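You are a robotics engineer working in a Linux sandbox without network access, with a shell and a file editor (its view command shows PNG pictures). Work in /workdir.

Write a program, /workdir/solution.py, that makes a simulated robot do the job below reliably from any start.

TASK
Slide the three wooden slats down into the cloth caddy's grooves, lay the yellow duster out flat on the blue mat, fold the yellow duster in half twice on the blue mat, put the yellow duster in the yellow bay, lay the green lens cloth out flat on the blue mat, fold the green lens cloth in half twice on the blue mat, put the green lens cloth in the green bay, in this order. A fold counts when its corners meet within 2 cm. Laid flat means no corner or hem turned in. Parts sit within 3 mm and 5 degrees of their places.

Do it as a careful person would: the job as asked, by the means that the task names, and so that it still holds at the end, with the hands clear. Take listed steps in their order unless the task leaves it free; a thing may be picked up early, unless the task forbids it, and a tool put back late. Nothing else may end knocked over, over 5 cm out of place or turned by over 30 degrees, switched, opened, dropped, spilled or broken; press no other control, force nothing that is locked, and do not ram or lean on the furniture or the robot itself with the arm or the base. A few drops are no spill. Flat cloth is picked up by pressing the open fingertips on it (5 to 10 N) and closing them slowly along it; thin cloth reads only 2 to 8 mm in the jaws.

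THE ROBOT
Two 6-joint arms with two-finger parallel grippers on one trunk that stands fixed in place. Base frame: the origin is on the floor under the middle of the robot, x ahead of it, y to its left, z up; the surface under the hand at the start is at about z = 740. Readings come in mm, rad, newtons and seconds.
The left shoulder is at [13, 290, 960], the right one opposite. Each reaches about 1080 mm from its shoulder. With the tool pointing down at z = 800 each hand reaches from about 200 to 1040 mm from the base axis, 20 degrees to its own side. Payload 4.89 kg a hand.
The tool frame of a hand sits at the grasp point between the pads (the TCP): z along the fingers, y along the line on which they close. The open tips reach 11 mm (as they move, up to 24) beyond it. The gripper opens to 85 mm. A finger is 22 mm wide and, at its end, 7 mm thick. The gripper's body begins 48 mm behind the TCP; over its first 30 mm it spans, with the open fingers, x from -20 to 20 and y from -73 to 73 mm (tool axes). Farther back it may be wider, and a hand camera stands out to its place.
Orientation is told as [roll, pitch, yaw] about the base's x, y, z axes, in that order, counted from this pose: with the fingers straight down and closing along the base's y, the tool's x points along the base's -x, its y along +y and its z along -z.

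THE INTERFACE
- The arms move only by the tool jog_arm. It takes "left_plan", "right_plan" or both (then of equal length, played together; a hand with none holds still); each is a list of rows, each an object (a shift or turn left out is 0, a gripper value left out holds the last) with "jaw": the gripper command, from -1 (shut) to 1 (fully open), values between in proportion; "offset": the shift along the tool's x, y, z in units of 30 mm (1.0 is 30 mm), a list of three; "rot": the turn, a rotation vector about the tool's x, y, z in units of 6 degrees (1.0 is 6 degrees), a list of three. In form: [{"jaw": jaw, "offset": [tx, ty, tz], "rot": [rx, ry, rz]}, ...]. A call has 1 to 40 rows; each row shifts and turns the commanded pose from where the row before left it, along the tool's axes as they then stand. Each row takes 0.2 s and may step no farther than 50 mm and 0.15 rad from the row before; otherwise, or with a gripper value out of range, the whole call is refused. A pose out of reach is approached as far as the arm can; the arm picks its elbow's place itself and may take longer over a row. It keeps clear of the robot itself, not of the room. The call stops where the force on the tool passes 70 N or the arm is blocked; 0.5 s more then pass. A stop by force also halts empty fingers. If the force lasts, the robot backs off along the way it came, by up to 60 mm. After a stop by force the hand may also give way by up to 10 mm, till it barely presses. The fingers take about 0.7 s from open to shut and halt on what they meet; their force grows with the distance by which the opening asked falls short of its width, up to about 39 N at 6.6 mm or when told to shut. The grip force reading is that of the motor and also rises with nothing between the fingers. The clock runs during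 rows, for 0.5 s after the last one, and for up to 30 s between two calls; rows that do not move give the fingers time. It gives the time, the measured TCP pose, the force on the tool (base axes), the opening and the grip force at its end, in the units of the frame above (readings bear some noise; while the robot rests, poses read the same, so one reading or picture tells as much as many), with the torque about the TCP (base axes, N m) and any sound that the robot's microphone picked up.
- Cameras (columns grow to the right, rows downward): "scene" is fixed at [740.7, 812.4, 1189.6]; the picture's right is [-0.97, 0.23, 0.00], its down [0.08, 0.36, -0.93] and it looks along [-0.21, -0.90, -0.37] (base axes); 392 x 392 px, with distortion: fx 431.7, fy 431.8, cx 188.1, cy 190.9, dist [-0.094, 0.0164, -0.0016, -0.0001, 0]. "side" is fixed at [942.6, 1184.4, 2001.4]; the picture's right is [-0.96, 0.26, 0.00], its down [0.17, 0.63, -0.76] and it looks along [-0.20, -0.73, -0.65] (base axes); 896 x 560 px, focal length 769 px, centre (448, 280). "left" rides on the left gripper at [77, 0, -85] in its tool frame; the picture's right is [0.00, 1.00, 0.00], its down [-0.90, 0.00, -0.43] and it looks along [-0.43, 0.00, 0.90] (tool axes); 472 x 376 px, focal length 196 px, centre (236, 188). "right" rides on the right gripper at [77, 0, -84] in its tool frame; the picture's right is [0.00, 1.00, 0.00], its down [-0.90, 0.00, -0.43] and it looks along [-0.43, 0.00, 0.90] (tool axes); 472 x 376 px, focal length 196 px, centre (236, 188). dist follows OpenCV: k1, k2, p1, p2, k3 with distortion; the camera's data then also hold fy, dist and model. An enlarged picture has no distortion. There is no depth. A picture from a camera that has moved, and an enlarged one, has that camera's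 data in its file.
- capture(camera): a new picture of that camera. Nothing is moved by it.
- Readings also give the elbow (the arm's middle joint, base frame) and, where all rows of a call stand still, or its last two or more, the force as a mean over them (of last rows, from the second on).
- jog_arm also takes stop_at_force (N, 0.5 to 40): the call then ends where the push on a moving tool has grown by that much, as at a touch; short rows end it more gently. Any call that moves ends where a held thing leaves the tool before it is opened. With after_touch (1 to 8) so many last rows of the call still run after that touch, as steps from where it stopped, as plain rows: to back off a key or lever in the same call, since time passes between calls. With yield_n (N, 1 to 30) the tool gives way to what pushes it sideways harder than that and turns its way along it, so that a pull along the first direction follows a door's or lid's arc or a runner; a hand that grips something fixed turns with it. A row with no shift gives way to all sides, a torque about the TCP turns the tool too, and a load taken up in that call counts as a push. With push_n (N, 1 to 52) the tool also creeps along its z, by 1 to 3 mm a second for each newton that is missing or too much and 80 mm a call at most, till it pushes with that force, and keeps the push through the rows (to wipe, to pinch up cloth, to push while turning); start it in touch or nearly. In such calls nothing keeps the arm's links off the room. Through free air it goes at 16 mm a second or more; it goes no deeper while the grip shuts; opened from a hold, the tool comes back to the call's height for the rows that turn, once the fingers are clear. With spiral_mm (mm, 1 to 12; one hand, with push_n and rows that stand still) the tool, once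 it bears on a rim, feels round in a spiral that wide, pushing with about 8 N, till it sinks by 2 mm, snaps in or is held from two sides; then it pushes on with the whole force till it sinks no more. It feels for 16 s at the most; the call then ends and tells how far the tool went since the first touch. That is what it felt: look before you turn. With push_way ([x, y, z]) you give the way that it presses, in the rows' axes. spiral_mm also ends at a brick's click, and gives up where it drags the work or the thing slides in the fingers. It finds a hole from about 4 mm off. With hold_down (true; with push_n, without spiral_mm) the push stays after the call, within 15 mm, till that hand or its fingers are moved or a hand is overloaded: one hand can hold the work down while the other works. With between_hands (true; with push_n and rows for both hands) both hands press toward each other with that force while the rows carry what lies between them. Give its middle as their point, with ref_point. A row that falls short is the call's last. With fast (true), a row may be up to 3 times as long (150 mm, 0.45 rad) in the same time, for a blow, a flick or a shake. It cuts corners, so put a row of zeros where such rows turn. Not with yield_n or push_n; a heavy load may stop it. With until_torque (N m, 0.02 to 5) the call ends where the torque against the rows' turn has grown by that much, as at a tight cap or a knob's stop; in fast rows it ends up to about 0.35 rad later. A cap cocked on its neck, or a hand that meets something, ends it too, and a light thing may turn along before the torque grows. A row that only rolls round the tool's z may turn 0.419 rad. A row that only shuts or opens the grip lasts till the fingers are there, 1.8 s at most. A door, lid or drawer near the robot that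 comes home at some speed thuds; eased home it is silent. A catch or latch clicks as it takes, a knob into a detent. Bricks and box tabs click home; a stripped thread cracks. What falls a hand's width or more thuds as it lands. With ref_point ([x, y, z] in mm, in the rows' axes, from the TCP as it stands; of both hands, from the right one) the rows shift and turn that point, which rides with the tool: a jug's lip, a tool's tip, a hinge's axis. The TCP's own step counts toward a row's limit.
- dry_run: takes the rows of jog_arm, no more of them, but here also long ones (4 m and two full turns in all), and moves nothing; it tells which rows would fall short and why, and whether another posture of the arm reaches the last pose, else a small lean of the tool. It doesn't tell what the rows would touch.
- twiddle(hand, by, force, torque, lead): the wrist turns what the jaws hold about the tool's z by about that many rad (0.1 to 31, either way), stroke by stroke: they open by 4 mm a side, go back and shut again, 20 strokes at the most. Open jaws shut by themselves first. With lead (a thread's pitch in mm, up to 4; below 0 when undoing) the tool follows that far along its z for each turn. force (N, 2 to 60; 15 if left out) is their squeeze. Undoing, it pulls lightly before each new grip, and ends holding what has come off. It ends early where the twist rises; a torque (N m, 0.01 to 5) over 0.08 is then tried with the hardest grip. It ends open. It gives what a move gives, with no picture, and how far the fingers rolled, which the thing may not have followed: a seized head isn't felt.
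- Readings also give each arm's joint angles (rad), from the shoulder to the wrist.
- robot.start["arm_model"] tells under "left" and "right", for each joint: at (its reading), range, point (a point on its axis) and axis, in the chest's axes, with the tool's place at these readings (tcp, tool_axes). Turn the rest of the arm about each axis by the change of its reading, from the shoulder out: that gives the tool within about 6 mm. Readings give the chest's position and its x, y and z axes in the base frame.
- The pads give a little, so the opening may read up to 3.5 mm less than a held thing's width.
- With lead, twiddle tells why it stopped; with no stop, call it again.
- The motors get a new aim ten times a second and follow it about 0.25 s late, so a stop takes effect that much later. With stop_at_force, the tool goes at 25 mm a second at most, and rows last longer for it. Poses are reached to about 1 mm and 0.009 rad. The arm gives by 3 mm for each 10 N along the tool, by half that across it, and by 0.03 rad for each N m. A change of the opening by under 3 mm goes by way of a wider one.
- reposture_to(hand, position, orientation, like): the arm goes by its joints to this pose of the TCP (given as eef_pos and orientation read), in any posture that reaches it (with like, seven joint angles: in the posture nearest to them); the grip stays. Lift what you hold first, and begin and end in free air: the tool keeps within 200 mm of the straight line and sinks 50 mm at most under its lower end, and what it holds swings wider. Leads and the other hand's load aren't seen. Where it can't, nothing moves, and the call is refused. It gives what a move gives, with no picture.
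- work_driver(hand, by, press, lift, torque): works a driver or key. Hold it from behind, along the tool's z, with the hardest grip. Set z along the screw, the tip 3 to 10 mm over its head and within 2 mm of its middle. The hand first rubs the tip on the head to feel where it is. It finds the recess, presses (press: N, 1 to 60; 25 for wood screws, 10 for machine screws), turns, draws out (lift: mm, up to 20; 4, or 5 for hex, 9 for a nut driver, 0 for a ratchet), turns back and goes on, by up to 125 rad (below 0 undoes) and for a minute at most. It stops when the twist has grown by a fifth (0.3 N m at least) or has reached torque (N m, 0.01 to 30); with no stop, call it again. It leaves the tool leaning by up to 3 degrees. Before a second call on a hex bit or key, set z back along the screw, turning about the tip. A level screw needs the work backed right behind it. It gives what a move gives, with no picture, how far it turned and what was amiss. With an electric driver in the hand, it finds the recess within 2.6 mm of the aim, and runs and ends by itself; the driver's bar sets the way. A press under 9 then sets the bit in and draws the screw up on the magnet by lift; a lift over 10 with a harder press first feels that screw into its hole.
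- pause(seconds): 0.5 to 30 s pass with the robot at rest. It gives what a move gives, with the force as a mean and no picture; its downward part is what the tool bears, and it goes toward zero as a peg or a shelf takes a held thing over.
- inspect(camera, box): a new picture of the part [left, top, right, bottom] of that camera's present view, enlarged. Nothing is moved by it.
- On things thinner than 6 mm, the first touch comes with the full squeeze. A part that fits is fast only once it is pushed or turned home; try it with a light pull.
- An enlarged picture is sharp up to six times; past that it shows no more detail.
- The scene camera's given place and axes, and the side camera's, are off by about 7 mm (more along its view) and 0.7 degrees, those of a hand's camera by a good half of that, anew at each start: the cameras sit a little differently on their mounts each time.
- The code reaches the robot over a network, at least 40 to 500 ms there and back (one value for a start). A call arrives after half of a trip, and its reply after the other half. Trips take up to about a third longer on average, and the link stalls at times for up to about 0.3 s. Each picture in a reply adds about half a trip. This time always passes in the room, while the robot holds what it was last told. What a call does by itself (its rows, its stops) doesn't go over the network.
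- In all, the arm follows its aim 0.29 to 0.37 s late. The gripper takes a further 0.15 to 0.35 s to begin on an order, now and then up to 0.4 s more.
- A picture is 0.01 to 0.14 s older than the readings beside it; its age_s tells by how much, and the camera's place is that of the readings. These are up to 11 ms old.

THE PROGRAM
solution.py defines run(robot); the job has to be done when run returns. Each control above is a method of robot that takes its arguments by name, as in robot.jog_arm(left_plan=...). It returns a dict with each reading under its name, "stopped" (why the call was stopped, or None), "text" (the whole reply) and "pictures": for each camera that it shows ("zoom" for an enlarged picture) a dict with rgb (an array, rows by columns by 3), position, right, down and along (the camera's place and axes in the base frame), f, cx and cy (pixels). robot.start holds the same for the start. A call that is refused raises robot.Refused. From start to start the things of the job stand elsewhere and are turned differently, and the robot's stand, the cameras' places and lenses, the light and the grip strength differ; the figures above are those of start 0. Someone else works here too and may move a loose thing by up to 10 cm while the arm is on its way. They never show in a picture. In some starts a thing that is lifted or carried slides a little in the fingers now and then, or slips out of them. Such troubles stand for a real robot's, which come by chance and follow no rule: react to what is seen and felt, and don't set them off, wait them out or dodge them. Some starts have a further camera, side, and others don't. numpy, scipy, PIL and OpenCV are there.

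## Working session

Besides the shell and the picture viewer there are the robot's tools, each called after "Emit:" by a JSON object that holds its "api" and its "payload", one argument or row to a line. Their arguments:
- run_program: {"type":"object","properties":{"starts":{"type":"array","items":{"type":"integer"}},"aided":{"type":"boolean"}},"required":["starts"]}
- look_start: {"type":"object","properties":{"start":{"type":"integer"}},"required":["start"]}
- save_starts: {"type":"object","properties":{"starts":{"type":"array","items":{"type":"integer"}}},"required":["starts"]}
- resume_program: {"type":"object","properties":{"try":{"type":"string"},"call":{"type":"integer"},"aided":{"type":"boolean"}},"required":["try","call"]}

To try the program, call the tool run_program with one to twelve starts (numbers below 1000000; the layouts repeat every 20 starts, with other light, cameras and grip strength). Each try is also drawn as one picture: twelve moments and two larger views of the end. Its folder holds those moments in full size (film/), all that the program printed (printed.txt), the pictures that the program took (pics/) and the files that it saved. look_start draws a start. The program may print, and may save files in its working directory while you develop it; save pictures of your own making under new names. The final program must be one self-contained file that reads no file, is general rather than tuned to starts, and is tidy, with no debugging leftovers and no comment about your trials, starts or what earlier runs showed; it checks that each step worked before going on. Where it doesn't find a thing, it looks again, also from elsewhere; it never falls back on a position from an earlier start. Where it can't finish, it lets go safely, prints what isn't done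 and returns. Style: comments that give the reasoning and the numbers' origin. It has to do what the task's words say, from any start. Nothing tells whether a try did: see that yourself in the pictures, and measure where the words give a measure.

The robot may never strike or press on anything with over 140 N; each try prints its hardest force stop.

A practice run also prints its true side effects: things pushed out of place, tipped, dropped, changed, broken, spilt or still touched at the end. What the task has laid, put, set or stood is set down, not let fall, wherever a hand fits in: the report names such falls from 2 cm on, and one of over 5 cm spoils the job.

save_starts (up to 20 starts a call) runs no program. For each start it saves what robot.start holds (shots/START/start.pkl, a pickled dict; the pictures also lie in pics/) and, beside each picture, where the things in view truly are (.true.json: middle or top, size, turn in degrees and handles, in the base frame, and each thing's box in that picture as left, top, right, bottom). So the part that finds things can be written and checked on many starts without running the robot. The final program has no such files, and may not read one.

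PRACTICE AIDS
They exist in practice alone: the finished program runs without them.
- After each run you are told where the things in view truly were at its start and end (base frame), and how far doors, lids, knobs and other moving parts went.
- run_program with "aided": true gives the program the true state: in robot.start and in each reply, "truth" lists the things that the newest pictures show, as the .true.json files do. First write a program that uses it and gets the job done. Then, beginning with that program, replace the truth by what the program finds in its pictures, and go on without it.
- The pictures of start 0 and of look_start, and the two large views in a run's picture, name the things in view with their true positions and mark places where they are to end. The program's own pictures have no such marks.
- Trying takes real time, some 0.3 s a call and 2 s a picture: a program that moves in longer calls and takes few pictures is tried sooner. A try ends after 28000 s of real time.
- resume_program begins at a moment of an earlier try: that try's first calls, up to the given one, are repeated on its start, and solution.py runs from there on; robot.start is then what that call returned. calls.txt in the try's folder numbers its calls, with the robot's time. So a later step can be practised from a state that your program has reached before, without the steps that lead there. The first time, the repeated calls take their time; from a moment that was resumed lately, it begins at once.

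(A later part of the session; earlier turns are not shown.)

```bash
cd /workdir; cat src/g_outline.py src/g_quad.py src/h_hold.py
```

```text
# ---------------------------------------------------------------- a cloth's outline

CLOTH_Z = TABLE_Z + 1.5             # the top of one layer
STEP = 2.0                          # an outline has a point every 2 mm


class Corner:
    """A square, sharp corner of an outline: its tip, and the ways in which its two edges leave it."""

    def __init__(self, index, tip, edges, doubt):
        self.index, self.tip, self.edges, self.doubt = index, tip, edges, doubt


class Outline:
    """A cloth as seen from above: a map of it with 1 mm cells, and its rim, anticlockwise."""

    def __init__(self, view, grid, mask, unseen):
        self.view, self.grid, self.mask = view, grid, mask
        self.area = float(mask.sum()) * grid.cell ** 2
        self.middle = grid.xy(np.argwhere(mask).mean(axis=0))
        self.whole = not (grown(mask, 3) & unseen).any()
        self.depth = ndimage.distance_transform_edt(mask) * grid.cell
        contour = max(cv2.findContours(mask.astype(np.uint8), cv2.RETR_EXTERNAL, cv2.CHAIN_APPROX_NONE)[0], key=len)
        rim = ndimage.gaussian_filter1d(grid.xy(contour[:, 0, ::-1]), 1.5, axis=0, mode="wrap")
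        if np.sum(rim[:, 0] * np.roll(rim[:, 1], -1) - rim[:, 1] * np.roll(rim[:, 0], -1)) < 0:
            rim = rim[::-1]
        rim = np.r_[rim, rim[:1]]
        length = np.r_[0, np.cumsum(np.linalg.norm(np.diff(rim, axis=0), axis=1))]
        marks = np.arange(0, length[-1], STEP)
        self.rim = np.stack([np.interp(marks, length, rim[:, k]) for k in (0, 1)], axis=1)
        # Folds show as shading: the slope of log brightness, in % per mm, away from the rim.
        rgb, _ = view.sample(view.project(grid.points(CLOTH_Z)))
        inner = (self.depth > 3.5).astype(np.float32)
        light = np.log(rgb[..., :2].sum(axis=-1) + 5) * inner
        light = cv2.GaussianBlur(light, (0, 0), 1.6) / (cv2.GaussianBlur(inner, (0, 0), 1.6) + 1e-4)
        self.shading = 100 * np.hypot(*np.gradient(light, grid.cell)) * (self.depth > 5)
        self.corners = self.find_corners()

    def point(self, index):
        return self.rim[np.asarray(index) % len(self.rim)]

    def line(self, index, sense, first, last):
        """The straight line through the rim from `first` to `last` mm on: point, way, worst misfit."""
        points = self.point(index + sense * np.arange(int(first / STEP), int(last / STEP) + 1))
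        middle = points.mean(axis=0)
        along = np.linalg.svd(points - middle, full_matrices=False)[2][0]
        along = along * np.sign(along @ (points[-1] - points[0]))
        return middle, along, float(np.abs((points - middle) @ left_of(along)).max())

    def bend(self, reach):
        """How far the rim turns to the left at each point, between the chords `reach` mm to either side."""
        n = int(reach / STEP)
        ahead, behind = np.roll(self.rim, -n, axis=0) - self.rim, self.rim - np.roll(self.rim, n, axis=0)
        return wrap(np.arctan2(ahead[:, 1], ahead[:, 0]) - np.arctan2(behind[:, 1], behind[:, 0]))

    def unevenness(self, xy, radius):
        i, j = np.rint(self.grid.index(xy)).astype(int)
        n = int(radius / self.grid.cell)
        patch = np.s_[max(i - n, 0):i + n + 1, max(j - n, 0):j + n + 1]
        values = self.shading[patch][self.depth[patch] > 5]
        return float(np.percentile(values, 92)) if values.size > 30 else 9.0

    def find_corners(self):
        """A fold that runs out at the hem makes a corner too, but that is blunt, shaded and
        seldom square: each of these adds to the doubt."""
        bend = self.bend(12)
        peaks = (bend > 0.8) & (bend == ndimage.maximum_filter1d(bend, 11, mode="wrap"))
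        corners = []
        for i in np.flatnonzero(peaks):
            (p, a, off_a), (q, b, off_b) = (self.line(i, sense, 6, 28) for sense in (1, -1))
            angle = math.degrees(math.acos(np.clip(a @ b, -1, 1)))
            if abs(angle - 90) > 25:
                continue
            tip = p + a * np.linalg.solve(np.c_[a, -b], q - p)[0]
            parts = ((angle - 90) / 12, max(norm(tip - self.rim[i]) - 1.5, 0) / 2.5, max(off_a, off_b) / 2.0,
                     self.unevenness(tip + 16 * (a + b), 14) / 2.5)
            corners.append(Corner(int(i), tip, {1: a, -1: b}, norm(parts)))
            corners[-1].parts = parts
        return corners

    def smooth_run(self, corner, sense, most):
        """How far the rim goes on from a corner without a kink."""
        bend = np.abs(self.bend(10))
        steps = np.arange(int(14 / STEP), int(most / STEP))
        kinks = np.flatnonzero(bend[(corner.index + sense * steps) % len(bend)] > 0.4)
        return STEP * steps[kinks[0]] + 6 if len(kinks) else most


def find_outline(view, colour, near, mat, caddy):
    """The largest patch of that colour round `near` that lies on the mat and outside the caddy."""
    grid = Grid.around(near, 290, 1.0)
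    points = grid.points(CLOTH_Z)
    label = view.classes_at(points)
    allowed = (mat.room(points) > -60) & (caddy.distance(points) > 0)
    # Seen aslant, the liners show beyond the caddy's walls.
    allowed &= caddy.distance(view.on_level(view.project(points), FLOOR_Z)) > 0
    parts = grid.blobs(opened(closed((label == colour) & allowed, 3), 3), 3000)
    if not parts:
        return None
    border = np.ones(grid.shape, bool)
    border[1:-1, 1:-1] = False
    return Outline(view, grid, ndimage.binary_fill_holes(parts[0]), (label == UNSEEN) | border)


class Quad:
    """The four straight hems that best fit an outline, anticlockwise; hem k runs from corner k to k + 1."""

    def __init__(self, outline):
        rim = outline.rim
        corners = cv2.boxPoints(cv2.minAreaRect(rim.astype(np.float32))).astype(float)
        if left_of(corners[1] - corners[0]) @ (corners[2] - corners[1]) < 0:
            corners = corners[::-1]
        slopes, shifts = (m.reshape(-1, 1) for m in np.meshgrid(np.linspace(-0.2, 0.2, 41), np.arange(-8.0, 36.0)))
        for _ in range(2):
            lines = []
            for a, b in zip(corners, np.roll(corners, -1, axis=0)):
                along, length = unit(b - a), norm(b - a)
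                s, d = (rim - a) @ along, (rim - a) @ left_of(along)
                near = (s > 0) & (s < length) & (d < 0.3 * length)
                off = d[near] - shifts - slopes * (s[near] - length / 2)
                # Cloth can be missing inside a hem's line but can't lie outside it.
                best = np.argmax(np.sum(np.exp(-(off / 2.5) ** 2) - 0.5 * (off < -5), axis=1))
                lines.append(((a + b) / 2 + shifts[best] * left_of(along), unit(along + slopes[best] * left_of(along))))
            corners = np.array([p + a * np.linalg.lstsq(np.c_[a, -b], q - p, rcond=None)[0][0]
                                for (p, a), (q, b) in zip(lines[-1:] + lines[:-1], lines)])
        self.corners, self.middle = corners, corners.mean(axis=0)
        steps = np.roll(corners, -1, axis=0) - corners
        self.sides = np.linalg.norm(steps, axis=1)
        self.along = steps / self.sides[:, None]
        self.inward = np.array([left_of(along) for along in self.along])
        self.skew = float(np.degrees(np.arcsin(np.abs(np.sum(self.along * np.roll(self.along, 1, axis=0), axis=1)).max())))
        # How far the rim stays away from each corner and from each hem, and how far it sticks out.
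        self.corner_gaps = np.array([np.linalg.norm(rim - c, axis=1).min() for c in corners])
        self.hem_gaps = np.array([max(np.linalg.norm(rim - (c + s * step), axis=1).min() for s in np.linspace(0.06, 0.94, 30))
                                  for c, step in zip(corners, steps)])
        self.excess = float(np.max([(c - rim) @ inward for c, inward in zip(corners, self.inward)]))

    def ends(self, k):
        """Hem k's two corners, each with the way along the hem from it."""
        return (self.corners[k], self.along[k]), (self.corners[(k + 1) % 4], -self.along[k])

    def hem_middle(self, k):
        return (self.corners[k % 4] + self.corners[(k + 1) % 4]) / 2

    def hem_toward(self, direction):
        return int(np.argmin(self.inward @ direction))


# ---------------------------------------------------------------- holding cloth

PINCH_GAP = 32.0                    # gathers a ridge 16 mm high
HEM_STRIP = 6.0                     # the cloth under the outer fingertip, which is 7 mm thick
HALF_FINGER = 11.0
PINCH_N = 7.0                       # the middle of the 5 to 10 N that the task names
SMOOTH_N = 4.0                      # enough for a fingertip to take the cloth along
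HOVER = 35.0
# A finger's shape, read off the hand's picture: height over the tip, half width, thickness.
FINGER_SHAPE = ((0, 11, 8), (15, 11, 8), (30, 11, 8), (38, 12, 13), (45, 20, 27), (52, 20, 32), (70, 20, 45))
HELD = 0.9                          # one pinched layer reads 1.5 to 2.5 mm, empty jaws 0.3 at most
SHUT_TIP = tip_length(0.0)
LEANS = (0.0, 0.17, -0.17, 0.3, -0.3, 0.42, -0.42)


class Nip:
    """A place to pinch. The inner finger stays at `xy` and the outer one comes toward it along
    `closing`, so that the rest of the cloth isn't pulled. `inward` is square to the edge being held.
    The hand comes down from `swoop` aside."""

    def __init__(self, xy, closing, inward=None, gap=PINCH_GAP, swoop=(0.0, 0.0), even=False, force=PINCH_N, rate=3.2):
        self.force, self.rate = force, rate
        self.xy, self.closing, self.gap, self.swoop = np.array(xy, float), unit(closing), gap, swoop
        self.share = 0.0 if even else 1.0
        self.inward = self.closing if inward is None else unit(inward)

    def fingertips(self):
        middle = self.xy - self.share * self.gap / 2 * self.closing
        return middle + (self.gap / 2 + 3.5) * self.closing, middle - (self.gap / 2 + 3.5) * self.closing


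class Hold:
    """One hand or two on an edge of cloth. The edge is square to `angle`, with the left hand at its
    left end and `middle` between the fingertips. Each hand has a twist from closing along `angle`
    and a lean that keeps both fingertips level; `pitch` leans both wrists along `angle`."""

    def __init__(self, middle, angle, span, twist, lean, pitch=0.0):
        self.middle, self.angle, self.span = np.array(middle, float), angle, span
        self.twist, self.lean, self.pitch = twist, lean, pitch

    def but(self, **changes):
        return Hold(**{**vars(self), **changes})

    def at_height(self, height):
        return self.but(middle=at(self.middle, TABLE_Z + height))

    def toward(self, goal, s):
        def mix(a, b):
            return {h: mix(a[h], b[h]) for h in a} if isinstance(a, dict) else a + s * (b - a)
        return Hold(**{name: mix(value, vars(goal)[name]) for name, value in vars(self).items()})

    def pose(self, hand):
        """With no twist the camera is on the outside; a lean is toward the camera."""
        outward = self.angle + SIDE[hand] * math.pi / 2
        camera = outward + self.twist[hand]
        axes = turn(at(left_of(way(self.angle)), 0) * self.pitch) @ tool_axes(camera + math.pi, self.lean[hand] * way(camera))
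        # A leaning fingertip stands on its corner.
        tip = self.middle + at(way(outward) * self.span / 2, HALF_FINGER * abs(axes[2, 0]) + 7 * abs(axes[2, 1]))
        return Pose(tip - SHUT_TIP * axes[:, 2], axes)

    def poses(self):
        return {hand: self.pose(hand) for hand in self.twist}


def between(holds, parts):
    return [a.toward(b, (k + 1) / parts) for a, b in zip(holds, holds[1:]) for k in range(parts)]


class ClothHands:
    """Pinches, carries and lets go of cloth."""

    def __init__(self, site):
        self.site, self.arms = site, site.arms
        self.hold = self.nips = self.outer = self.open_poses = None

    def clear_of_caddy(self, pose, gap, bay=None):
        """What of the fingers is lower than the caddy's top has to be outside it, or inside that bay."""
        caddy = self.site.caddy
        local = np.array([(i * wide, j * (gap / 2 + thick), SHUT_TIP - height)
                          for i in (1, -1) for j in (1, -1) for height, wide, thick in FINGER_SHAPE])
        points = pose.p + local @ pose.axes.T
        outside = (caddy.distance(points) > 6) | (points[:, 2] > FLOOR_Z + SLAT_HIGH + 4)
        if bay is None:
            return bool(outside.all())
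        along, across = np.abs((points[:, :2] - bay) @ np.array([caddy.along, caddy.across]).T).T
        return bool(np.all(outside | (along < BAY / 2 - 3) & ((across < BAY / 2 - 2) | (points[:, 2] > TABLE_Z + CADDY_HIGH + 3))))

    def possible(self, holds, gap=PINCH_GAP, bay=None):
        rolls = {}
        for hold in holds:
            poses = hold.poses()
            for hand, pose in poses.items():
                roll = Posture(hand, pose).roll
                if (not self.arms.can(hand, pose) or abs(roll - rolls.get(hand, roll)) > math.pi
                        or not self.clear_of_caddy(pose, gap, bay)):
                    return False
                rolls[hand] = roll
            if len(poses) == 2 and Posture("left", poses["left"]).gap_to(Posture("right", poses["right"])) < 12:
                return False
        return True

    def holds_for(self, nips):
        """The ways to take these nips that the arms allow, the plainest first: each hand's nip, and the hold."""
        options = []
        for hands in ([("left",), ("right",)] if len(nips) == 1 else [HANDS, HANDS[::-1]]):
            by_hand = dict(zip(hands, nips))
            line = by_hand["left"].xy - by_hand["right"].xy if len(nips) == 2 else left_of(nips[0].inward)
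            angle = wrap(heading(line) - math.pi / 2)
            if len(nips) == 2 and abs(angle) > 2.2:
                continue
            middle = at(np.mean([nip.xy for nip in nips], axis=0), TABLE_Z)
            for flips in itertools.product((0.0, math.pi), repeat=len(nips)):
                twist = {h: wrap(heading(by_hand[h].closing) - angle, math.pi) + flip for h, flip in zip(hands, flips)}
                for leans in itertools.product(LEANS[:5 if len(nips) == 2 else 7], repeat=len(nips)):
                    hold = Hold(middle, angle, norm(line) * (len(nips) - 1), twist, dict(zip(hands, leans)))
                    cost = 3 * np.square(leans).sum() + 0.05 * sum(flips)
                    cost += 0.2 * abs(angle) if len(nips) == 2 else norm(middle - ARM_FOOT[hands[0]]) / 1500
                    options.append((cost, by_hand, hold))
        options.sort(key=lambda option: option[0])
        return ((by_hand, hold) for _, by_hand, hold in options
                if self.possible([hold, hold.at_height(80)], 2 * nips[0].gap))

    def squared(self, hold, nips):
        """The hold with each hand turned so that its bit of edge runs toward the other hand."""
        return hold.but(twist={h: t - wrap(heading(nips[h].inward) - hold.angle, math.pi) for h, t in hold.twist.items()})

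    def go(self, holds, speed, **options):
        """Carries the hold through these. A cloth that slips ends the call, but the move goes on."""
        path = between([self.hold] + list(holds), 3)
        self.hold = path[-1]
        while True:
            stopped = self.arms.move({h: [step.pose(h) for step in path] for h in self.hold.twist}, speed=speed, **options)
            if not stopped or "left the tool" not in stopped or options:
                return stopped
            note("SLIP", [self.arms.opening(h) for h in self.hold.twist])
            passed = np.argmin([sum(norm(step.pose(h).p - self.arms.aim[h].p) for h in step.twist) for step in path])
            path = path[min(passed + 1, len(path) - 1):]

    def holding(self):
        return all(self.arms.opening(hand) > HELD for hand in self.hold.twist)

    def jaw_rows(self, gaps):
        """Poses that keep the inner fingers where they are while the jaws go through these gaps."""
        arms = self.arms
        return {h: [arms.aim[h].moved(self.outer[h] * (gap - arms.gap[h]) / 2 * unit(at(arms.aim[h].axes[:, 1], 0)))
                    for gap in gaps[h]] for h in gaps}

    def hover(self, nips, hold):
        self.nips, self.hold = nips, hold
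        poses = hold.poses()
        self.outer = {h: -np.sign(poses[h].axes[:2, 1] @ nips[h].closing) * nips[h].share for h in nips}
        self.open_poses = {h: poses[h].moved(at(-nips[h].closing * nips[h].share * nips[h].gap / 2, 0)) for h in nips}
        self.arms.travel({h: p.moved(at(nips[h].swoop, HOVER)) for h, p in self.open_poses.items()}, over=880,
                         gaps={h: nips[h].gap for h in nips})

    def press(self, force):
        arms = self.arms
        arms.move({h: p.raised(4) for h, p in self.open_poses.items()}, speed=60)
        arms.play({h: [arms.aim[h]] * 3 for h in self.nips}, push_n=force)

    def pinch(self):
        """Presses the open fingertips on the cloth, shuts them slowly and lifts a little. Tells whether all hold."""
        arms = self.arms
        force = max(nip.force for nip in self.nips.values())
        self.press(force)
        gaps = {h: list(np.linspace(nip.gap, 0, int(min(n.gap / n.rate for n in self.nips.values())) + 1)[1:]) + [0.0] * 3
                for h, nip in self.nips.items()}
        arms.play(self.jaw_rows(gaps), gaps, push_n=force)
        before = [arms.opening(h) for h in self.nips]
        if self.holding():
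            self.go([self.hold.at_height(25)], speed=80)
        note("pinched", before, [arms.opening(h) for h in self.nips])
        return self.holding()

    def smooth_out(self, spread=0.0, floor=0.0):
        """The pinch backward: the outer fingers draw the ridges flat. With `spread` the hands then
        move apart by so much, since a taut hem can't stay turned in."""
        arms = self.arms
        if self.hold.middle[2] > TABLE_Z + floor + 10:
            self.go([self.hold.at_height(floor + 6)], speed=80)
        arms.play({h: [arms.aim[h]] * 3 for h in self.nips}, push_n=SMOOTH_N)
        gaps = {h: list(np.linspace(0, nip.gap + 2, 9)[1:]) + [nip.gap + 2] * 2 for h, nip in self.nips.items()}
        arms.play(self.jaw_rows(gaps), gaps, push_n=SMOOTH_N)
        if spread:
            self.draw_apart(spread)
        self.withdraw()

    def draw_apart(self, distance):
        shift = at(left_of(way(self.hold.angle)) * distance / 2, 0)
        self.arms.move({h: self.arms.aim[h].moved(SIDE[h] * shift) for h in HANDS}, speed=20, still=1, push_n=SMOOTH_N)

    def let_go(self, gap=PINCH_GAP):
        self.arms.jaws({h: gap for h in self.nips})
        self.withdraw()

    def withdraw(self):
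        arms = self.arms
        arms.move({h: [arms.aim[h].raised(15), arms.aim[h].raised(70)] for h in self.nips}, speed=100)

    def pull(self):
        """The tension between the two hands."""
        return float((self.arms.force("right") - self.arms.force("left"))[:2] @ left_of(way(self.hold.angle))) / 2

    def stretch(self, most):
        """Draws the hands apart till the cloth is taut, and eases it by its stretch (about 1 N a mm)."""
        stopped = self.go([self.hold.but(span=most)], speed=9, stop_at_force=3)
        tips = [self.arms.aim[h].p + SHUT_TIP * self.arms.aim[h].axes[:, 2] for h in HANDS]
        span = norm(tips[0] - tips[1])
        note("stretched", round(span), round(self.pull(), 1), bool(stopped))
        self.hold = self.hold.but(span=span)
        self.go([self.hold.but(span=span - max(self.pull(), 0.0) - 4)], speed=60)
```

```bash
cd /workdir; cat src/i_cloth.py src/j_fold.py
```

```text
# ---------------------------------------------------------------- laying a cloth out

CLOTH_SIDE = 273.0                  # both cloths, as measured on them
SIDE_INSET = HALF_FINGER + 2        # a finger's middle from a hem that it runs along
SHARP = 6.5                         # blur leaves a flat corner up to 5 mm short of where its hems meet
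STYLE = ['Y']


def slope(hold, end, ahead, drop, pitch=0.0):
    """Holds that lay down `drop` mm of hanging cloth behind the hands, which come to rest at `end`.
    The hem is already moving when it meets the mat, so that it trails; the way is longer than the
    cloth, so that the mat draws it out."""
    def above(back, height):
        return hold.but(middle=at(end - back * ahead, TABLE_Z + height))
    last = above(0, 6).but(pitch=pitch * float(np.sign(ahead @ way(hold.angle))))
    return [above(drop + 60, drop + 30), above(drop + 45, drop + 5), above(drop - 10, drop - 32), last]


class ClothWork(ClothHands):
    def __init__(self, site, colour):
        super().__init__(site)
        self.colour = colour
        self.misses = []
        self.near = self.spot = self.free = None
        self.ahead = None           # the way in which the cloth was last laid down

    def choose_spot(self, views):
        """The place on the mat with room for the cloth, as near the robot's middle as may be."""
        grid, site = WHOLE_TABLE, self.site
        points = grid.points(TABLE_Z)
        on_mat = site.mat.room(points)
        foreign = opened(~np.isin(grid.classes(views, TABLE_Z), (MAT, UNSEEN, self.colour)), 7) & (on_mat > 15)
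        self.free = np.minimum.reduce([on_mat + 25, site.caddy.distance(points) - 15,
                                       ndimage.distance_transform_edt(~foreign) * grid.cell])
        score = np.minimum(self.free, 215) - 0.25 * np.linalg.norm(points[..., :2] - (570, 60), axis=-1)
        self.spot = grid.xy(np.unravel_index(np.argmax(score), grid.shape))
        note("spot", self.spot, grid.value(self.free, self.spot))

    def search(self):
        """Finds the cloth roughly, anywhere on the mat."""
        grid, site = WHOLE_TABLE, self.site
        points = grid.points(TABLE_Z)
        for height in (1120.0, 1200.0):
            views = site.survey(height)
            mask = (grid.classes(views, TABLE_Z + 8) == self.colour) & (site.mat.room(points) > -40)
            parts = grid.blobs(opened(mask & (site.caddy.distance(points) > 0), 5), 3000)
            if parts:
                self.near = grid.box(parts[0])[0]
                self.choose_spot(views)
                return
        raise Trouble("it isn't in sight")

    def look(self):
        arms, site = self.arms, self.site
        for height in (420, 420, 500, 420, 500):
            if self.near is None:
                self.search()
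            for hand in sorted(HANDS, key=lambda h: norm(self.near - ARM_FOOT[h][:2])):
                pose = arms.view_pose(hand, at(self.near, TABLE_Z), height)
                if pose is not None:
                    break
            else:
                raise Trouble("it lies out of reach")
            arms.travel({hand: pose}, still=1, aside=True)
            outline = find_outline(arms.look(hand, MIDDLE_BOX), self.colour, self.near, site.mat, site.caddy)
            self.near = None if outline is None else outline.middle
            if outline is not None and outline.whole:
                outline.colour = self.colour; keep(outline)
                return outline
        raise Trouble("it isn't in sight")

    def reach(self, outline, nips, hold):
        """Brings the hands over the nips. Tells whether the cloth is still where it was seen:
        if it has been moved, the mat shows through inside its outline."""
        keep(outline, [p for n in nips.values() for p in n.fingertips()])
        self.hover(nips, hold)
        points = outline.grid.points(CLOTH_Z)[::3, ::3]
        inside = outline.depth[::3, ::3] > 7
        bare = np.zeros(inside.shape, bool)
        for hand in nips:
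            view = self.arms.look(hand, fingers=True)
            rgb, seen = view.sample(view.project(points))
            bare |= inside & seen & (colour_classes(rgb) == MAT) & (rgb.max(axis=-1) > 55)
        note("bare", opened(bare, 2).sum() * 9)
        return opened(bare, 2).sum() * (3 * outline.grid.cell) ** 2 < 400

    def corner_nips(self, tip, along, inward):
        """At a corner, for holding the hem that leaves it `along`: closing square to that hem, and along it."""
        deep = PINCH_GAP + HEM_STRIP
        nips = [Nip(tip + SIDE_INSET * along + deep * inward, inward), Nip(tip + deep * along + SIDE_INSET * inward, along, inward)]
        return nips if STYLE[0] == 'X' else nips[::-1]

    def hem_nip(self, outline, index):
        middle, along, _ = outline.line(index, 1, -12, 12)
        return Nip(middle + (PINCH_GAP + HEM_STRIP) * left_of(along), left_of(along))

    def risk(self, outline, nip):
        """A fingertip that lands on a fold creases it for good, or keeps the other tip off the cloth."""
        inner, outer = nip.fingertips()
        off_cloth = outline.grid.value(outline.depth, inner) < 6
        rough = max(outline.unevenness(inner, 13), outline.unevenness((inner + outer) / 2, 13))
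        return 16 * min(rough, 8) + 200 * off_cloth + 70 * sum(norm(nip.xy - miss) < 15 for miss in self.misses)

    def choices(self, outline, most_hands):
        """Where to take the cloth next, the most promising first, with the length that will hang.
        Under a held stretch of hem the cloth hangs flat, so a corner and the farthest bit of hem
        that can be followed from it bring out the whole edge below that corner."""
        found, side = [], CLOTH_SIDE

        def offer(score, nips, drop):
            if len(nips) <= most_hands and (len(nips) == 1 or norm(nips[0].xy - nips[1].xy) > 55):
                found.append((score - sum(self.risk(outline, nip) for nip in nips), nips, drop))

        def nips_at(corner, sense):
            return enumerate(self.corner_nips(corner.tip, corner.edges[sense], corner.edges[-sense]))

        for corner in outline.corners:
            for sense in (1, -1):
                run = outline.smooth_run(corner, sense, side + 20)
                for style, first in nips_at(corner, sense):
                    for second in outline.corners:
                        # Two corners less than a side apart along the rim may be the ends of one hem.
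                        length = STEP * ((second.index - corner.index) % len(outline.rim))
                        if sense == 1 and 0.55 * side < length < side + 15:
                            score = 400 if length > 0.85 * side and run > length - 20 else 310
                            for other_style, nip in nips_at(second, -1):
                                offer(score - 70 * (corner.doubt + second.doubt) - 25 * (style + other_style), [first, nip], side - 25)
                    for length in np.arange(min(run, side) - 16, 75, -15):
                        nip = self.hem_nip(outline, corner.index + sense * int(length / STEP))
                        offer(40 + min(length, 140) + 0.1 * length - 70 * corner.doubt, [first, nip], math.hypot(side, side - length) - 30)
                    offer(-10 - 70 * corner.doubt, [first], 1.41 * side - 35)
        # Hung up by any other point, the cloth ends in a corner.
        for index in range(0, len(outline.rim), 12):
            nip = self.hem_nip(outline, index)
            offer(-150 + 0.3 * norm(nip.xy - outline.middle), [nip], 1.2 * side)
        found.sort(key=lambda choice: -choice[0])
        note("scores", [round(f[0]) for f in found[:3]])
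        return [(nips, drop) for _, nips, drop in found[:40]]

    def has_room(self, hold, half_width):
        """The hem below this hold finds free mat."""
        ends = hold.middle[:2] + np.outer((-1, 0, 1), left_of(way(hold.angle)) * half_width)
        return (self.site.caddy.distance(ends).min() > 10 and WHOLE_TABLE.value(self.free, ends).min() > -50
                and WHOLE_TABLE.value(self.free, hold.middle[:2]) > -30)

    def lay_path(self, nips, hold, drop, face_down):
        """Up till the cloth hangs free, round to the work place and down. Returns the holds and the way."""
        two = len(nips) == 2
        square = self.squared(hold, nips).but(lean=hold.lean if two else dict.fromkeys(nips, 0.0))
        forward = np.sign(sum(nip.inward for nip in nips.values()) @ way(hold.angle)) * (1 if face_down else -1)
        angles = (0.0, 0.35, -0.35, 0.7, -0.7) if two else hold.angle + np.radians([0, 45, -45, 90, -90, 135, -135, 180])
        for lean in (0.0, 0.15, 0.3):
            for angle in angles:
                ahead = forward * way(angle)
                down = slope(square.but(angle=angle, pitch=-lean * math.cos(angle)), self.spot + ahead * (drop / 2 - 10), ahead, drop)
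                up = hold.but(middle=at(hold.middle[:2] + 0.3 * (down[0].middle - hold.middle)[:2] * two, down[0].middle[2]))
                if self.has_room(down[1], CLOTH_SIDE / 2 if two else 60) and self.possible(between([hold, up] + down, 2)):
                    return [up] + down, ahead
        return None

    def hang_and_lay(self, outline, choices, face_down=False):
        """Lays the cloth down anew by the first of these grips that the arms allow. Tells whether that went as meant."""
        plans = ((nips, hold, self.lay_path(nips, hold, drop, face_down)) for wanted, drop in choices
                 for nips, hold in itertools.islice(self.holds_for(wanted), 5))
        plan = next((plan for plan in plans if plan[2] is not None), None)
        if plan is None:
            note("NO PLAN")
            return False
        nips, hold, (path, ahead) = plan
        note("lay", face_down, hold.angle, hold.twist, hold.lean, path[2].angle, path[2].pitch)
        if not self.reach(outline, nips, hold):
            return False
        if not self.pinch():
            self.misses += [nip.xy for h, nip in nips.items() if self.arms.opening(h) <= HELD]
            self.smooth_out()
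            return False
        self.misses = []
        self.go(path[:2], speed=200)
        if len(nips) == 2 and self.holding() and not face_down:
            self.stretch(CLOTH_SIDE + 10)
            path = [step.but(span=self.hold.span) for step in path]
        self.go(path[2:], speed=130)
        self.near, self.ahead, held = self.spot, ahead, self.holding()
        if face_down or not held:
            self.let_go()
        else:
            self.smooth_out(spread=10 * (len(nips) == 2))
        return held

    def turn_over(self, outline, quad):
        """Cloth keeps a crease, and a hem that is creased downward goes under again whenever it is laid
        the same way up. Laid face down it opens. The worst hem goes last, to be taken next."""
        faults = quad.hem_gaps + quad.corner_gaps + np.roll(quad.corner_gaps, -1)
        faults += [3 * max(outline.unevenness(quad.hem_middle(k) + 25 * quad.inward[k], 25), 1) for k in range(4)]
        choices = []
        for k in (np.argsort(-faults) + 2) % 4:
            nips = [Nip(tip + 35 * along + 60 * quad.inward[k], quad.inward[k]) for tip, along in quad.ends(k)]
            choices.append((nips, CLOTH_SIDE - 60))
        return self.hang_and_lay(outline, choices, face_down=True)

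    def lay_by_last_hem(self, outline, quad):
        """Takes the hem that trailed. A corner that stands up is met from inside, which tips it outward."""
        k = quad.hem_toward(-self.ahead)
        gaps = quad.corner_gaps[[k, (k + 1) % 4]]
        if abs(quad.sides[k] - CLOTH_SIDE) > 15 or gaps.max() > 45:
            return self.hang_and_lay(outline, self.choices(outline, 2))
        ends = [self.corner_nips(tip, along, quad.inward[k]) for tip, along in quad.ends(k)]
        for nips, gap, (_, along) in zip(ends, gaps, quad.ends(k)):
            for nip in nips:
                nip.swoop = unit(along + quad.inward[k]) * HOVER * (gap > SHARP)
        return self.hang_and_lay(outline, [(list(pair), CLOTH_SIDE - 25) for pair in zip(*ends)])

    def draw_taut(self, outline, quad, k):
        """A fingertip on each corner of hem k draws a wrinkle or a dent out of it."""
        nips = [Nip(tip + 22 * along + 14 * quad.inward[k], quad.inward[k], gap=0.0) for tip, along in quad.ends(k)]
        nips, hold = next(self.holds_for(nips), (None, None))
        if hold is not None and self.reach(outline, nips, hold):
            self.press(SMOOTH_N)
            self.draw_apart(max(CLOTH_SIDE - quad.sides[k], 0) + 12)
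            self.withdraw()
        return hold is not None

    def lay_flat(self):
        last, pulls, stalls, best = None, 0, 0, 0.0
        for _ in range(ROUNDS):
            outline = self.look()
            quad = Quad(outline)
            share = outline.area / CLOTH_SIDE ** 2
            slack = np.maximum(CLOTH_SIDE - 5 - quad.sides, quad.hem_gaps)
            note("outline", last, round(share, 3), quad.sides, quad.corner_gaps, quad.hem_gaps, round(quad.excess), round(quad.skew))
            spread = share > 0.72 and quad.skew < 14 and quad.excess < 15
            corners_out = spread and share > 0.9 and quad.corner_gaps.max() < 8 and quad.sides.min() > CLOTH_SIDE - 24
            if corners_out and slack.max() < 7 and self.site.mat.room(quad.corners).min() > 0:
                return outline
            stalls, best = (0, share) if share > best + 0.03 else (stalls + 1, best)
            if corners_out and slack.max() >= 7 and pulls < 2 and self.draw_taut(outline, quad, int(np.argmax(slack))):
                pulls += 1
                continue
            pulls = 0
            if last == "face down":
                last = "face up" if self.lay_by_last_hem(outline, quad) else None
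            elif spread and (share > 0.85 or stalls):
                last = "face down" if self.turn_over(outline, quad) else None
            else:
                # A fold that both hands keep taking along comes undone when it hangs from one point.
                most_hands = 1 if stalls > 1 else 2
                last = "face up" if self.hang_and_lay(outline, self.choices(outline, most_hands)) else None
                if most_hands == 1:
                    stalls, best = 0, 0.0
        raise Trouble("it couldn't be laid flat")
ROUNDS=12


# ---------------------------------------------------------------- folding and putting away

CREASE_PITCH = 0.5                  # tips the held crease forward, so that it lies down when let go


class Folding(ClothWork):
    def crease_nips(self, quad, k, inset, gap, force, even):
        """The two ends of the line that halves hems k and k + 2."""
        a, b = quad.hem_middle(k), quad.hem_middle(k + 2)
        along = unit(b - a)
        shift = left_of(along) * gap / 2 * (not even)
        return [Nip(end + shift, left_of(along), gap=gap, even=even, force=force) for end in (a + inset * along, b - inset * along)]

    def fold_plans(self, quad, hems, angles, style):
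        for k in hems:
            half = (quad.sides[k] + quad.sides[k + 2]) / 4
            drop = half - style[1] / 2
            for nips, hold in itertools.islice(self.holds_for(self.crease_nips(quad, k, *style)), 5):
                for angle, forward in itertools.product(angles, (-1, 1)):
                    ahead = forward * way(angle)
                    down = slope(hold.but(angle=angle), self.spot + ahead * (half / 2 - 8), ahead, drop, CREASE_PITCH)
                    path = [hold.at_height(drop + 30)] + down
                    if self.has_room(down[1], hold.span / 2 + style[0]) and self.possible(between([hold] + path, 2)):
                        yield nips, hold, path, ahead

    def left_lying(self, hand, edge, inward):
        """The share of the mat just inside a lifted edge on which cloth still shows."""
        view = self.arms.look(hand, (150, 90, 322, 227))
        points = np.array([[at(edge + d * inward + s * left_of(inward), CLOTH_Z) for s in np.linspace(-8, 8, 9)]
                           for d in np.linspace(5, 14, 6)])
        rgb, seen = view.sample(view.project(points))
        label = colour_classes(rgb)
        share = float(np.mean(label == self.colour))
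        keepview(view, points.reshape(-1, 3), '%s %.2f m%.2f o%.1f' % (VAR.get('tag', ''), share, np.mean(label == MAT), self.arms.opening(hand)))
        return share

    def fold(self, outline, quad, hems, angles, style):
        """Pinches the cloth along the line of the fold and lifts it: the halves hang down face to face with
        their corners together, and are laid down as one. No hem is gripped, so none gets turned in."""
        plan = next(self.fold_plans(quad, hems, angles, style), None)
        if plan is None:
            raise Trouble("the hands can't reach the line of the fold")
        nips, hold, path, ahead = plan
        note("fold", style, hold.angle, hold.twist, hold.lean, path[-1].angle, ahead)
        if not self.reach(outline, nips, hold):
            return
        if not self.pinch():
            return self.smooth_out()
        if quad.sides.min() < 200:
            self.go([hold.at_height(50)], speed=80)
            line = left_of(way(hold.angle))
            shares = [self.left_lying(h, hold.middle[:2] + SIDE[h] * line * (hold.span / 2 + style[0]), -SIDE[h] * line) for h in HANDS]
            note("lying", style, shares)
            if max(shares) > 0.5:
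                return self.smooth_out()
        self.go(path[:2], speed=110)
        self.go(path[2:], speed=100)
        self.near, self.ahead = self.spot, ahead
        self.arms.jaws({h: 14.0 for h in nips})
        self.go([self.hold.at_height(20), self.hold.at_height(60).but(pitch=0.0)], speed=70)

    def stow_plans(self, quad, inset, pitch):
        """By the middle of the last crease, and over the bay toward one of the caddy's long walls,
        which are lower than the slats."""
        caddy = self.site.caddy
        bay = caddy.bay(self.colour)
        k = quad.hem_toward(self.ahead)
        nip = Nip(quad.hem_middle(k) + inset * quad.inward[k], quad.inward[k], gap=inset + 8, force=10.0)
        length = (quad.sides[k - 1] + quad.sides[k - 3]) / 2
        drop = length - max(inset - 8, 22)
        for nips, hold in itertools.islice(self.holds_for([nip]), 12):
            for ahead, whole_turns, lean in itertools.product((caddy.across, -caddy.across), (0, 1, -1), (0.0, 0.1, -0.1)):
                angle = hold.angle + wrap(heading(-ahead) - hold.angle) + 2 * math.pi * whole_turns
                turned = hold.but(angle=angle, lean=dict.fromkeys(nips, lean))
                path = [hold.at_height(drop + 80)] + [turned.but(middle=at(bay + ahead * forth, FLOOR_Z + height)) for forth, height in (
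                    (-45, drop + 75), (-50, drop + 20), (-length / 2, drop + 8), (-length / 2 + 35, drop - 20), (length / 2 - inset, 10))]
                path[-1] = path[-1].but(pitch=1.5 * pitch)
                if self.possible(between([hold] + path, 3), gap=18, bay=bay):
                    yield nips, hold.but(pitch=pitch), path, ahead

    def stow(self, outline, quad, inset, pitch):
        plan = next(self.stow_plans(quad, inset, pitch), None)
        if plan is None:
            raise Trouble("no hand reaches both it and its bay")
        nips, hold, path, ahead = plan
        note("stow", inset, pitch, hold.angle, hold.twist, hold.lean, path[-1].angle, path[-1].lean)
        if not self.reach(outline, nips, hold):
            return False
        if not self.pinch():
            self.smooth_out()
            return False
        hand = next(iter(nips))
        shot(self.arms, hand, 'grip', (150, 150, 322, 290))
        idle = other(hand)
        self.arms.travel({idle: max(self.arms.rest_poses(idle), key=lambda pose: Posture(idle, pose).gap_to(Posture(hand, path[-1].pose(hand))))})
        self.go(path[:2], speed=130)
        spy(self.arms, 'scene', path[1].middle - UP * 70, 130, 'carry')
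        self.go(path[2:], speed=80)
        self.arms.jaws({hand: 18.0})
        self.go([self.hold.but(middle=self.hold.middle + at(ahead * forth, up)) for forth, up in ((6, 4), (inset - 12, 18), (inset - 12, 70))], speed=60)
        return True
```

```bash
cd /workdir; cat src/z_trace.py src/exp12.py src/exp13.py; ls runs | tail -40; cat t11.py | head -60
```

```text
np.set_printoptions(precision=1, suppress=True, linewidth=200)
import time as _time, pickle as _pickle
_LOG = open('log.txt', 'w', buffering=1)
_T0 = _time.time()
_RIG = [None]
def trace(rig, plans, options):
    _RIG[0] = rig
    r = rig.reading
    s = '   t=%.1f w=%.0f ' % (r['time_s'], _time.time() - _T0)
    for n in sorted(plans):
        h = n[:-5]
        s += '%s n%d p%s e%s F%s o%.1f | ' % (h[0], len(plans[n]), np.array(r[h + '_eef_pos']), rig.measured(h).p - rig.aim[h].p, rig.force(h), r[h + '_opening'])
    extra = [l[:260] for l in r['text'].split('\n') if not (l.startswith(('left_', 'right_', 'time_s', 'chest', 'stops so')) or 'joints allow' in l)]
    print(s, options or '', ' / '.join(extra), file=_LOG)
def note(*a):
    print('#t=%.0f' % (_RIG[0].reading['time_s'] if _RIG[0] else 0), *a, file=_LOG)
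def truth(r, name):
    return [t for t in r.get('truth', []) if t['name'] == name]
def save_state(site, name):
    a = site.arms
    _pickle.dump(dict(mount=a.mount, balance=a.balance, mat=vars(site.mat), caddy=(site.caddy.middle, site.caddy.angle), gap=a.gap, t=a.reading['time_s']), open(name + '.pkl', 'wb'))
def load_state(robot, path):
    d = _pickle.load(open(path, 'rb'))
    arms = Arms(robot); site = Site(arms)
    arms.mount, arms.balance, arms.gap = d['mount'], d['balance'], d['gap']
    site.mat = arms.mat = Mat.__new__(Mat); vars(site.mat).update(d['mat'])
    site.caddy = Caddy(*d['caddy'])
    return site
_KEPT = [0, None]
def keep(o, extra=()):
    if _KEPT[1] is not o: _KEPT[0] += 1
    if _KEPT[1] is not o: note('pic', _KEPT[0], true_cloth(o.colour))
    _KEPT[1] = o
    G = Grid.around(o.middle, 200, 1.0)
    rgb, _ = o.view.sample(o.view.project(G.points(741.5)))
    im = np.ascontiguousarray(np.clip(rgb * 1.15, 0, 255).astype(np.uint8)[..., ::-1])
    P = lambda xy: tuple(int(round(v)) for v in G.index(xy)[::-1])
    for c in o.corners:
        cv2.circle(im, P(c.tip), 4, (0, 0, 255), 1)
        cv2.putText(im, '%.1f' % c.doubt, tuple(np.array(P(c.tip)) + [-10, -8]), cv2.FONT_HERSHEY_SIMPLEX, 0.5, (255, 255, 255), 1, cv2.LINE_AA)
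    for p in extra: cv2.circle(im, P(p), 6, (255, 0, 255), 2)
    cv2.putText(im, 't=%.0f (%.0f,%.0f)' % (_RIG[0].reading['time_s'], *o.middle), (3, 395), cv2.FONT_HERSHEY_SIMPLEX, 0.5, (255, 255, 255), 1, cv2.LINE_AA)
    cv2.imwrite('o%02d.png' % _KEPT[0], im)
def snap(work):
    pass
TIPBOX = (171, 160, 301, 264)
def shot(arms, hand, name, box=TIPBOX):
    p = arms.robot.inspect(camera=hand, box=list(box))['pictures']['zoom']['rgb']
    _KEPT[0] += 1
    cv2.imwrite('o%02d_%s.png' % (_KEPT[0], name), np.clip(p[..., ::-1] * 1.3, 0, 255).astype(np.uint8))
def guarded(f):
    def run(robot):
        import traceback
        try: f(Tap(robot))
        except Exception as e:
            note('EXC', traceback.format_exc()); print('EXC', repr(e)[:150])
    return run
_FIX = {}
def spy(arms, cam, point, half, name):
    if cam not in _FIX: _FIX[cam] = arms.robot.capture(camera=cam)['pictures'][cam]
    c = _FIX[cam]
    d = np.array(point, float) - c['position']
    z = d @ c['along']; u = c['cx'] + c['f'] * (d @ c['right']) / z; v = c['cy'] + c['f'] * (d @ c['down']) / z
    r = c['f'] * half / z
    H, W = c['rgb'].shape[:2]; r = min(r, 150); u = np.clip(u, r + 1, W - r - 1); v = np.clip(v, r + 1, H - r - 1)
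    try: p = arms.robot.inspect(camera=cam, box=[int(u - r), int(v - r), int(u + r), int(v + r)])['pictures']['zoom']['rgb']
    except Exception as e: return note('spy', repr(e))
    _KEPT[0] += 1
    cv2.imwrite('o%02d_%s.png' % (_KEPT[0], name), np.clip(p[..., ::-1] * 1.3, 0, 255).astype(np.uint8))
_TRUE = {}
class Tap:
    def __init__(s, r): s._r = r; s.start = r.start; s.Refused = r.Refused
    def __getattr__(s, n):
        def call(**k):
            r = getattr(s._r, n)(**k)
            for t in r.get('truth') or []: _TRUE[t['name']] = t
            return r
        return call
def true_cloth(colour):
    t = _TRUE.get('yellow duster' if colour == YELLOW else 'green lens cloth')
    if not t or 'corners' not in t: return ''
    c = np.array(t['corners']); d = np.sort([norm(a - b) for a, b in itertools.combinations(c, 2)])
    return 'TRUE d%s z%s top %s' % (d.round().astype(int), (c[:, 2] - 740).round().astype(int), t.get('top_z', 0) - 740)
import os
VAR={}
def qn(name,o):
    q=Quad(o); note(name,round(o.area/CLOTH_SIDE**2,3),q.sides,q.corner_gaps,q.hem_gaps,round(q.excess),round(q.skew)); return q
def keepview(view, points, text, name='v'):
    im = np.ascontiguousarray(np.clip(view.rgb * 1.3, 0, 255).astype(np.uint8)[..., ::-1])
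    for p in view.project(points): cv2.circle(im, (int(p[0]), int(p[1])), 1, (255, 0, 255), -1)
    cv2.putText(im, text, (3, im.shape[0] - 8), cv2.FONT_HERSHEY_SIMPLEX, 0.8, (255, 255, 255), 2, cv2.LINE_AA)
    _KEPT[0] += 1
    cv2.imwrite('o%02d_%s.png' % (_KEPT[0], name), im)
def start_number():
    return int(os.getcwd().split('start')[-1])
def slats_first(robot):
    arms=Arms(robot); site=Site(arms)
    site.locate()
    try: SlatWork(site).run()
    except Trouble as e:
        note('SLAT TROUBLE',e); arms.jaws({'right':40.}); arms.move({'right':arms.aim['right'].at_height(950)})
    save_state(site,'slats'); note('SLATS DONE')
    return site
ROUNDS=3
TR=[('Y',22,38,7,False,0,3.2),('Y',22,38,10,True,0,3.2),('Y',22,70,10,True,0,3.2),('Y',25,38,10,True,0.17,3.2),
    ('Y',4,38,10,True,0,3.2),('X',25,35,10,False,-0.06,3.2),('Y',22,38,10,True,0,12),('Y',22,38,20,True,0,3.2),('Y',22,38,5,True,0,1.6)]
def trial(w,i,s):
    kind,inset,gap,force,even,tilt,rate=TR[i]
    o=w.look(); q=qn('before',o)
    k=q.hem_toward(-w.ahead); inward,along=q.inward[k],q.along[k]
    target=q.hem_middle(k)+s*along
    near=o.rim[np.linalg.norm(o.rim-target,axis=1)<22]
    edge=target+inward*(np.median((near-target)@inward) if len(near) else 0)
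    if kind=='X': nip=Nip(edge+inset*inward,inward,gap=gap,force=force,rate=rate)
    else: nip=Nip(edge+inset*inward+along*gap/2*(not even),along,inward,gap=gap,even=even,force=force,rate=rate)
    cands=[(n,h) for n,h in itertools.islice(w.holds_for([nip]),30) if all(l==0 for l in h.lean.values())]
    if kind=='Y': cands=[(n,h) for n,h in cands if h.pose(next(iter(n))).axes[:2,0]@inward<0] or cands
    nips,hold=cands[0]; h=next(iter(nips))
    hold=hold.but(pitch=tilt) if kind=='X' else hold.but(lean={h:tilt})
    w.hover(nips,hold)
    ok=w.pinch()
    w.go([hold.at_height(50)],speed=80)
    VAR['tag']='T%d'%i
    note('TRIAL',i,s,ok,round(w.left_lying(h,edge,inward),2),w.arms.opening(h))
    w.smooth_out()
@guarded
def run(robot):
    n=start_number()
    arms=Arms(robot); site=Site(arms)
    site.locate()
    w=Folding(site,YELLOW)
    try: o=w.lay_flat(); note('FLAT')
    except Trouble as e:
        note('TROUBLE',e); o=w.look()
    q=Quad(o)
    for _ in range(2):
        if q.sides.min()<190 and q.sides.max()>230 and _: break
        hems=sorted((0,1),key=lambda k:-abs(q.along[k]@w.ahead))
        plan=next(w.fold_plans(q,hems,(0.0,-0.4,0.4),(13,38,7,False)),None)
        nips,hold,path,ahead=plan
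        w.hover(nips,hold)
        if w.pinch():
            w.go(path[:2],speed=110); w.go(path[2:],speed=100); w.near,w.ahead=w.spot,ahead
            arms.jaws({h:14.0 for h in nips}); w.go([w.hold.at_height(20),w.hold.at_height(60).but(pitch=0.0)],speed=70)
            break
        w.smooth_out(); o=w.look(); q=Quad(o)
    for j in range(9):
        trial(w,(j+n)%9 if n%2 else (n-j)%9,(0,60,-60)[j%3])
ROUNDS=6
STYLES=[(25,38,10,True),(25,60,10,True),(20,38,10,False)]
def cloth(site,colour,n):
    w=Folding(site,colour); arms=site.arms
    try: o=w.lay_flat(); note('FLAT')
    except Trouble as e:
        note('TROUBLE',e); o=w.look()
    q=Quad(o)
    if w.ahead is None: w.ahead=np.array([-1.,0])
    for _ in range(3):
        if q.sides.min()<200: break
        hems=sorted((0,1),key=lambda k:-abs(q.along[k]@w.ahead))
        w.fold(o,q,hems,(-0.7,-0.45,0.7,0.0),(13,38,7,False)); o=w.look(); q=qn('fold1',o)
    for j in range(4):
        if q.sides.max()<200: break
        w.fold(o,q,[int(np.argmax(q.sides[:2]))],(0.0,-0.4,0.4,-0.8,0.8),STYLES[(n+j)%3]); o=w.look(); q=qn('fold2',o)
    if q.sides.max()>200: return
    spy(arms,'scene',at(o.middle,745),110,'packet')
    for _ in range(3):
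        if w.stow(o,q,(34,44)[n%2],-0.12): break
        o=w.look(); q=qn('again',o)
    bay=at(site.caddy.bay(colour),FLOOR_Z)
    arms.travel({'right':arms.view_pose('right',bay,300)},still=1,aside=True)
    shot(arms,'right','bay',MIDDLE_BOX)
    spy(arms,'scene',bay,130,'bay'); note('INBAY',true_cloth(colour))
@guarded
def run(robot):
    cloth(slats_first(robot),YELLOW,start_number())
013_start6
013_start7
013_start8
013_start9
014_start16
015_start16
016_start16
017_start16
018_start16
019_start16
020_start16
021_start16
022_start16
023_start0
023_start1
023_start10
023_start11
023_start12
023_start17
023_start18
023_start19
023_start2
023_start3
023_start4
023_start5
024_start0
024_start1
024_start11
024_start13
024_start15
024_start16
024_start17
024_start3
024_start5
024_start6
024_start7
024_start9
025_start0
026_start1
027_start19
import pickle,sys,numpy as np,os,json,glob
os.chdir('/tmp'); sys.path.insert(0,'/workdir')
from solution import *
import solution
class R: pass
def world(n):
    r=R(); r.start=pickle.load(open('/workdir/shots/%d/start.pkl'%n,'rb'))
    T={}
    for f in glob.glob('/workdir/shots/%d/pics/*.true.json'%n):
        for t in json.load(open(f))['things']: T[t['name']]=t
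    arms=Arms(r); site=Site(arms); m=Mat.__new__(Mat); m.middle=np.array(T['blue mat']['top'][:2]); m.long,m.wide=1300,540
    a=math.radians(T['blue mat']['yaw']); m.along=way(a)*np.sign(way(a)[1]); m.across=-left_of(m.along)
    site.mat=arms.mat=m
    y,g=np.array(T['yellow bay']['top'][:2]),np.array(T['green bay']['top'][:2])
    site.caddy=Caddy((y+g)/2,heading(g-y)); return site,T
def quad(mid,ang,a,b):
    q=Quad.__new__(Quad); u,v=way(ang),left_of(way(ang))
    q.corners=np.array([mid-u*a/2-v*b/2,mid+u*a/2-v*b/2,mid+u*a/2+v*b/2,mid-u*a/2+v*b/2]); q.middle=mid
    st=np.roll(q.corners,-1,0)-q.corners; q.sides=np.linalg.norm(st,axis=1); q.along=st/q.sides[:,None]; q.inward=np.array([left_of(x) for x in q.along]); return q
if __name__=='__main__':
  for n in range(20):
    site,T=world(n); out=[]
    for st in 'XY':
      VAR['stow']=st
      for col in (YELLOW,GREEN):
        w=Folding(site,col); w.ahead=np.array([-1.,0]); w.spot=np.array([max(570,site.mat.middle[0]-80),site.caddy.middle[1]+94+230])
        p=next(w.stow_plans(quad(w.spot,0,140,140)),None)
        out.append(None if p is None else (list(p[0])[0][0],round(p[3][1]),p[2][-1].lean))
    print(n,site.caddy.middle,out)
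```

```bash
cd /workdir; cat runs/02[3-7]_*/log.txt | grep -v '^#' | sed 's/.*| //' | sed 's/{[^}]*}//' | sed 's/[0-9]\+\(\.[0-9]*\)\?/N/g' | cut -c1-330 | sort | uniq -c | sort -rn | head -30; ls runs/023_start4 | head -30; ls runs/023_start4/pics | head -5; ls runs/023_start4/pics | wc -l; nproc
```

```text
   4173   
     61   stopped in row N (left hand): the force on the tool changed by as much as was asked; the commanded pose now lies on the row's line, as far along as the tool got
     54   stopped in row N (right hand): the force on the tool changed by as much as was asked; the commanded pose now lies on the row's line, as far along as the tool got
     18   File "solution.py", line N, in run
     10   stopped in row N (right hand): the held thing left the tool; the commanded pose is now the measured one
      9     try: f(Tap(robot))
      9          ~^^^^^^^^^^^^
      9 
      8 Refused: -N is not a number from N to N
      8   File "solution.py", line N, in spy
      8   File "solution.py", line N, in fold
      8   File "solution.py", line N, in cloth
      8   File "solution.py", line N, in call
      8     ~~~^^^^^^^^^^^^^^^^^^^^^^^^^^^^^^^^^^^^^^^^^^^^^^^^^^^^^^^^^^^
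      8     try: cloth(site,colour)
      8     spy(self.arms, 'scene', path[N].middle - UP * N, N, 'hang')
      8     r = getattr(s._r, n)(**k)
      8     p = arms.robot.inspect(camera=cam, box=[int(u - r), int(v - r), int(u + r), int(v + r)])['pictures']['zoom']['rgb']
      8         ~~~~~~~~~~~~~~~~~~^^^^^^^^^^^^^^^^^^^^^^^^^^^^^^^^^^^^^^^^^^^^^^^^^^^^^^^^^^^^^^^^^^
      8          ~~~~~^^^^^^^^^^^^^
      8            ~~~~~~~~~~~~^^
      5   stopped in row N (left hand): the held thing left the tool; the commanded pose is now the measured one
      5   right hand out of reach, approached as far as the arm can: row N (row N: the arm would meet the robot's body; short by N mm and N rad)
      4   right hand out of reach, approached as far as the arm can: row N (row N: the arm would meet the other arm; short by N mm and N rad)
      4     ~~~~~~^^^^^^^^^^^^^^^^^^^^^^^^^^^^^^^^^^^^^^^^^^^^^^^^^^^^^^^^^^^
      4     ~~~~~~^^^^^^^^^^^^^^^^^^^^^^^^^^^^^^^
calls.txt
film
film.png
log.txt
o01.png
o02.png
o03.png
o04.png
o05.png
o06.png
o07.png
o08.png
o09.png
o10.png
o11.png
o12.png
o13_hang.png
o14_dl.png
o15_dr.png
o16.png
pics
printed.txt
slats.pkl
solution.py
000_left.json
000_left.png
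000_right.json
000_right.png
000_scene.json
162
2
```

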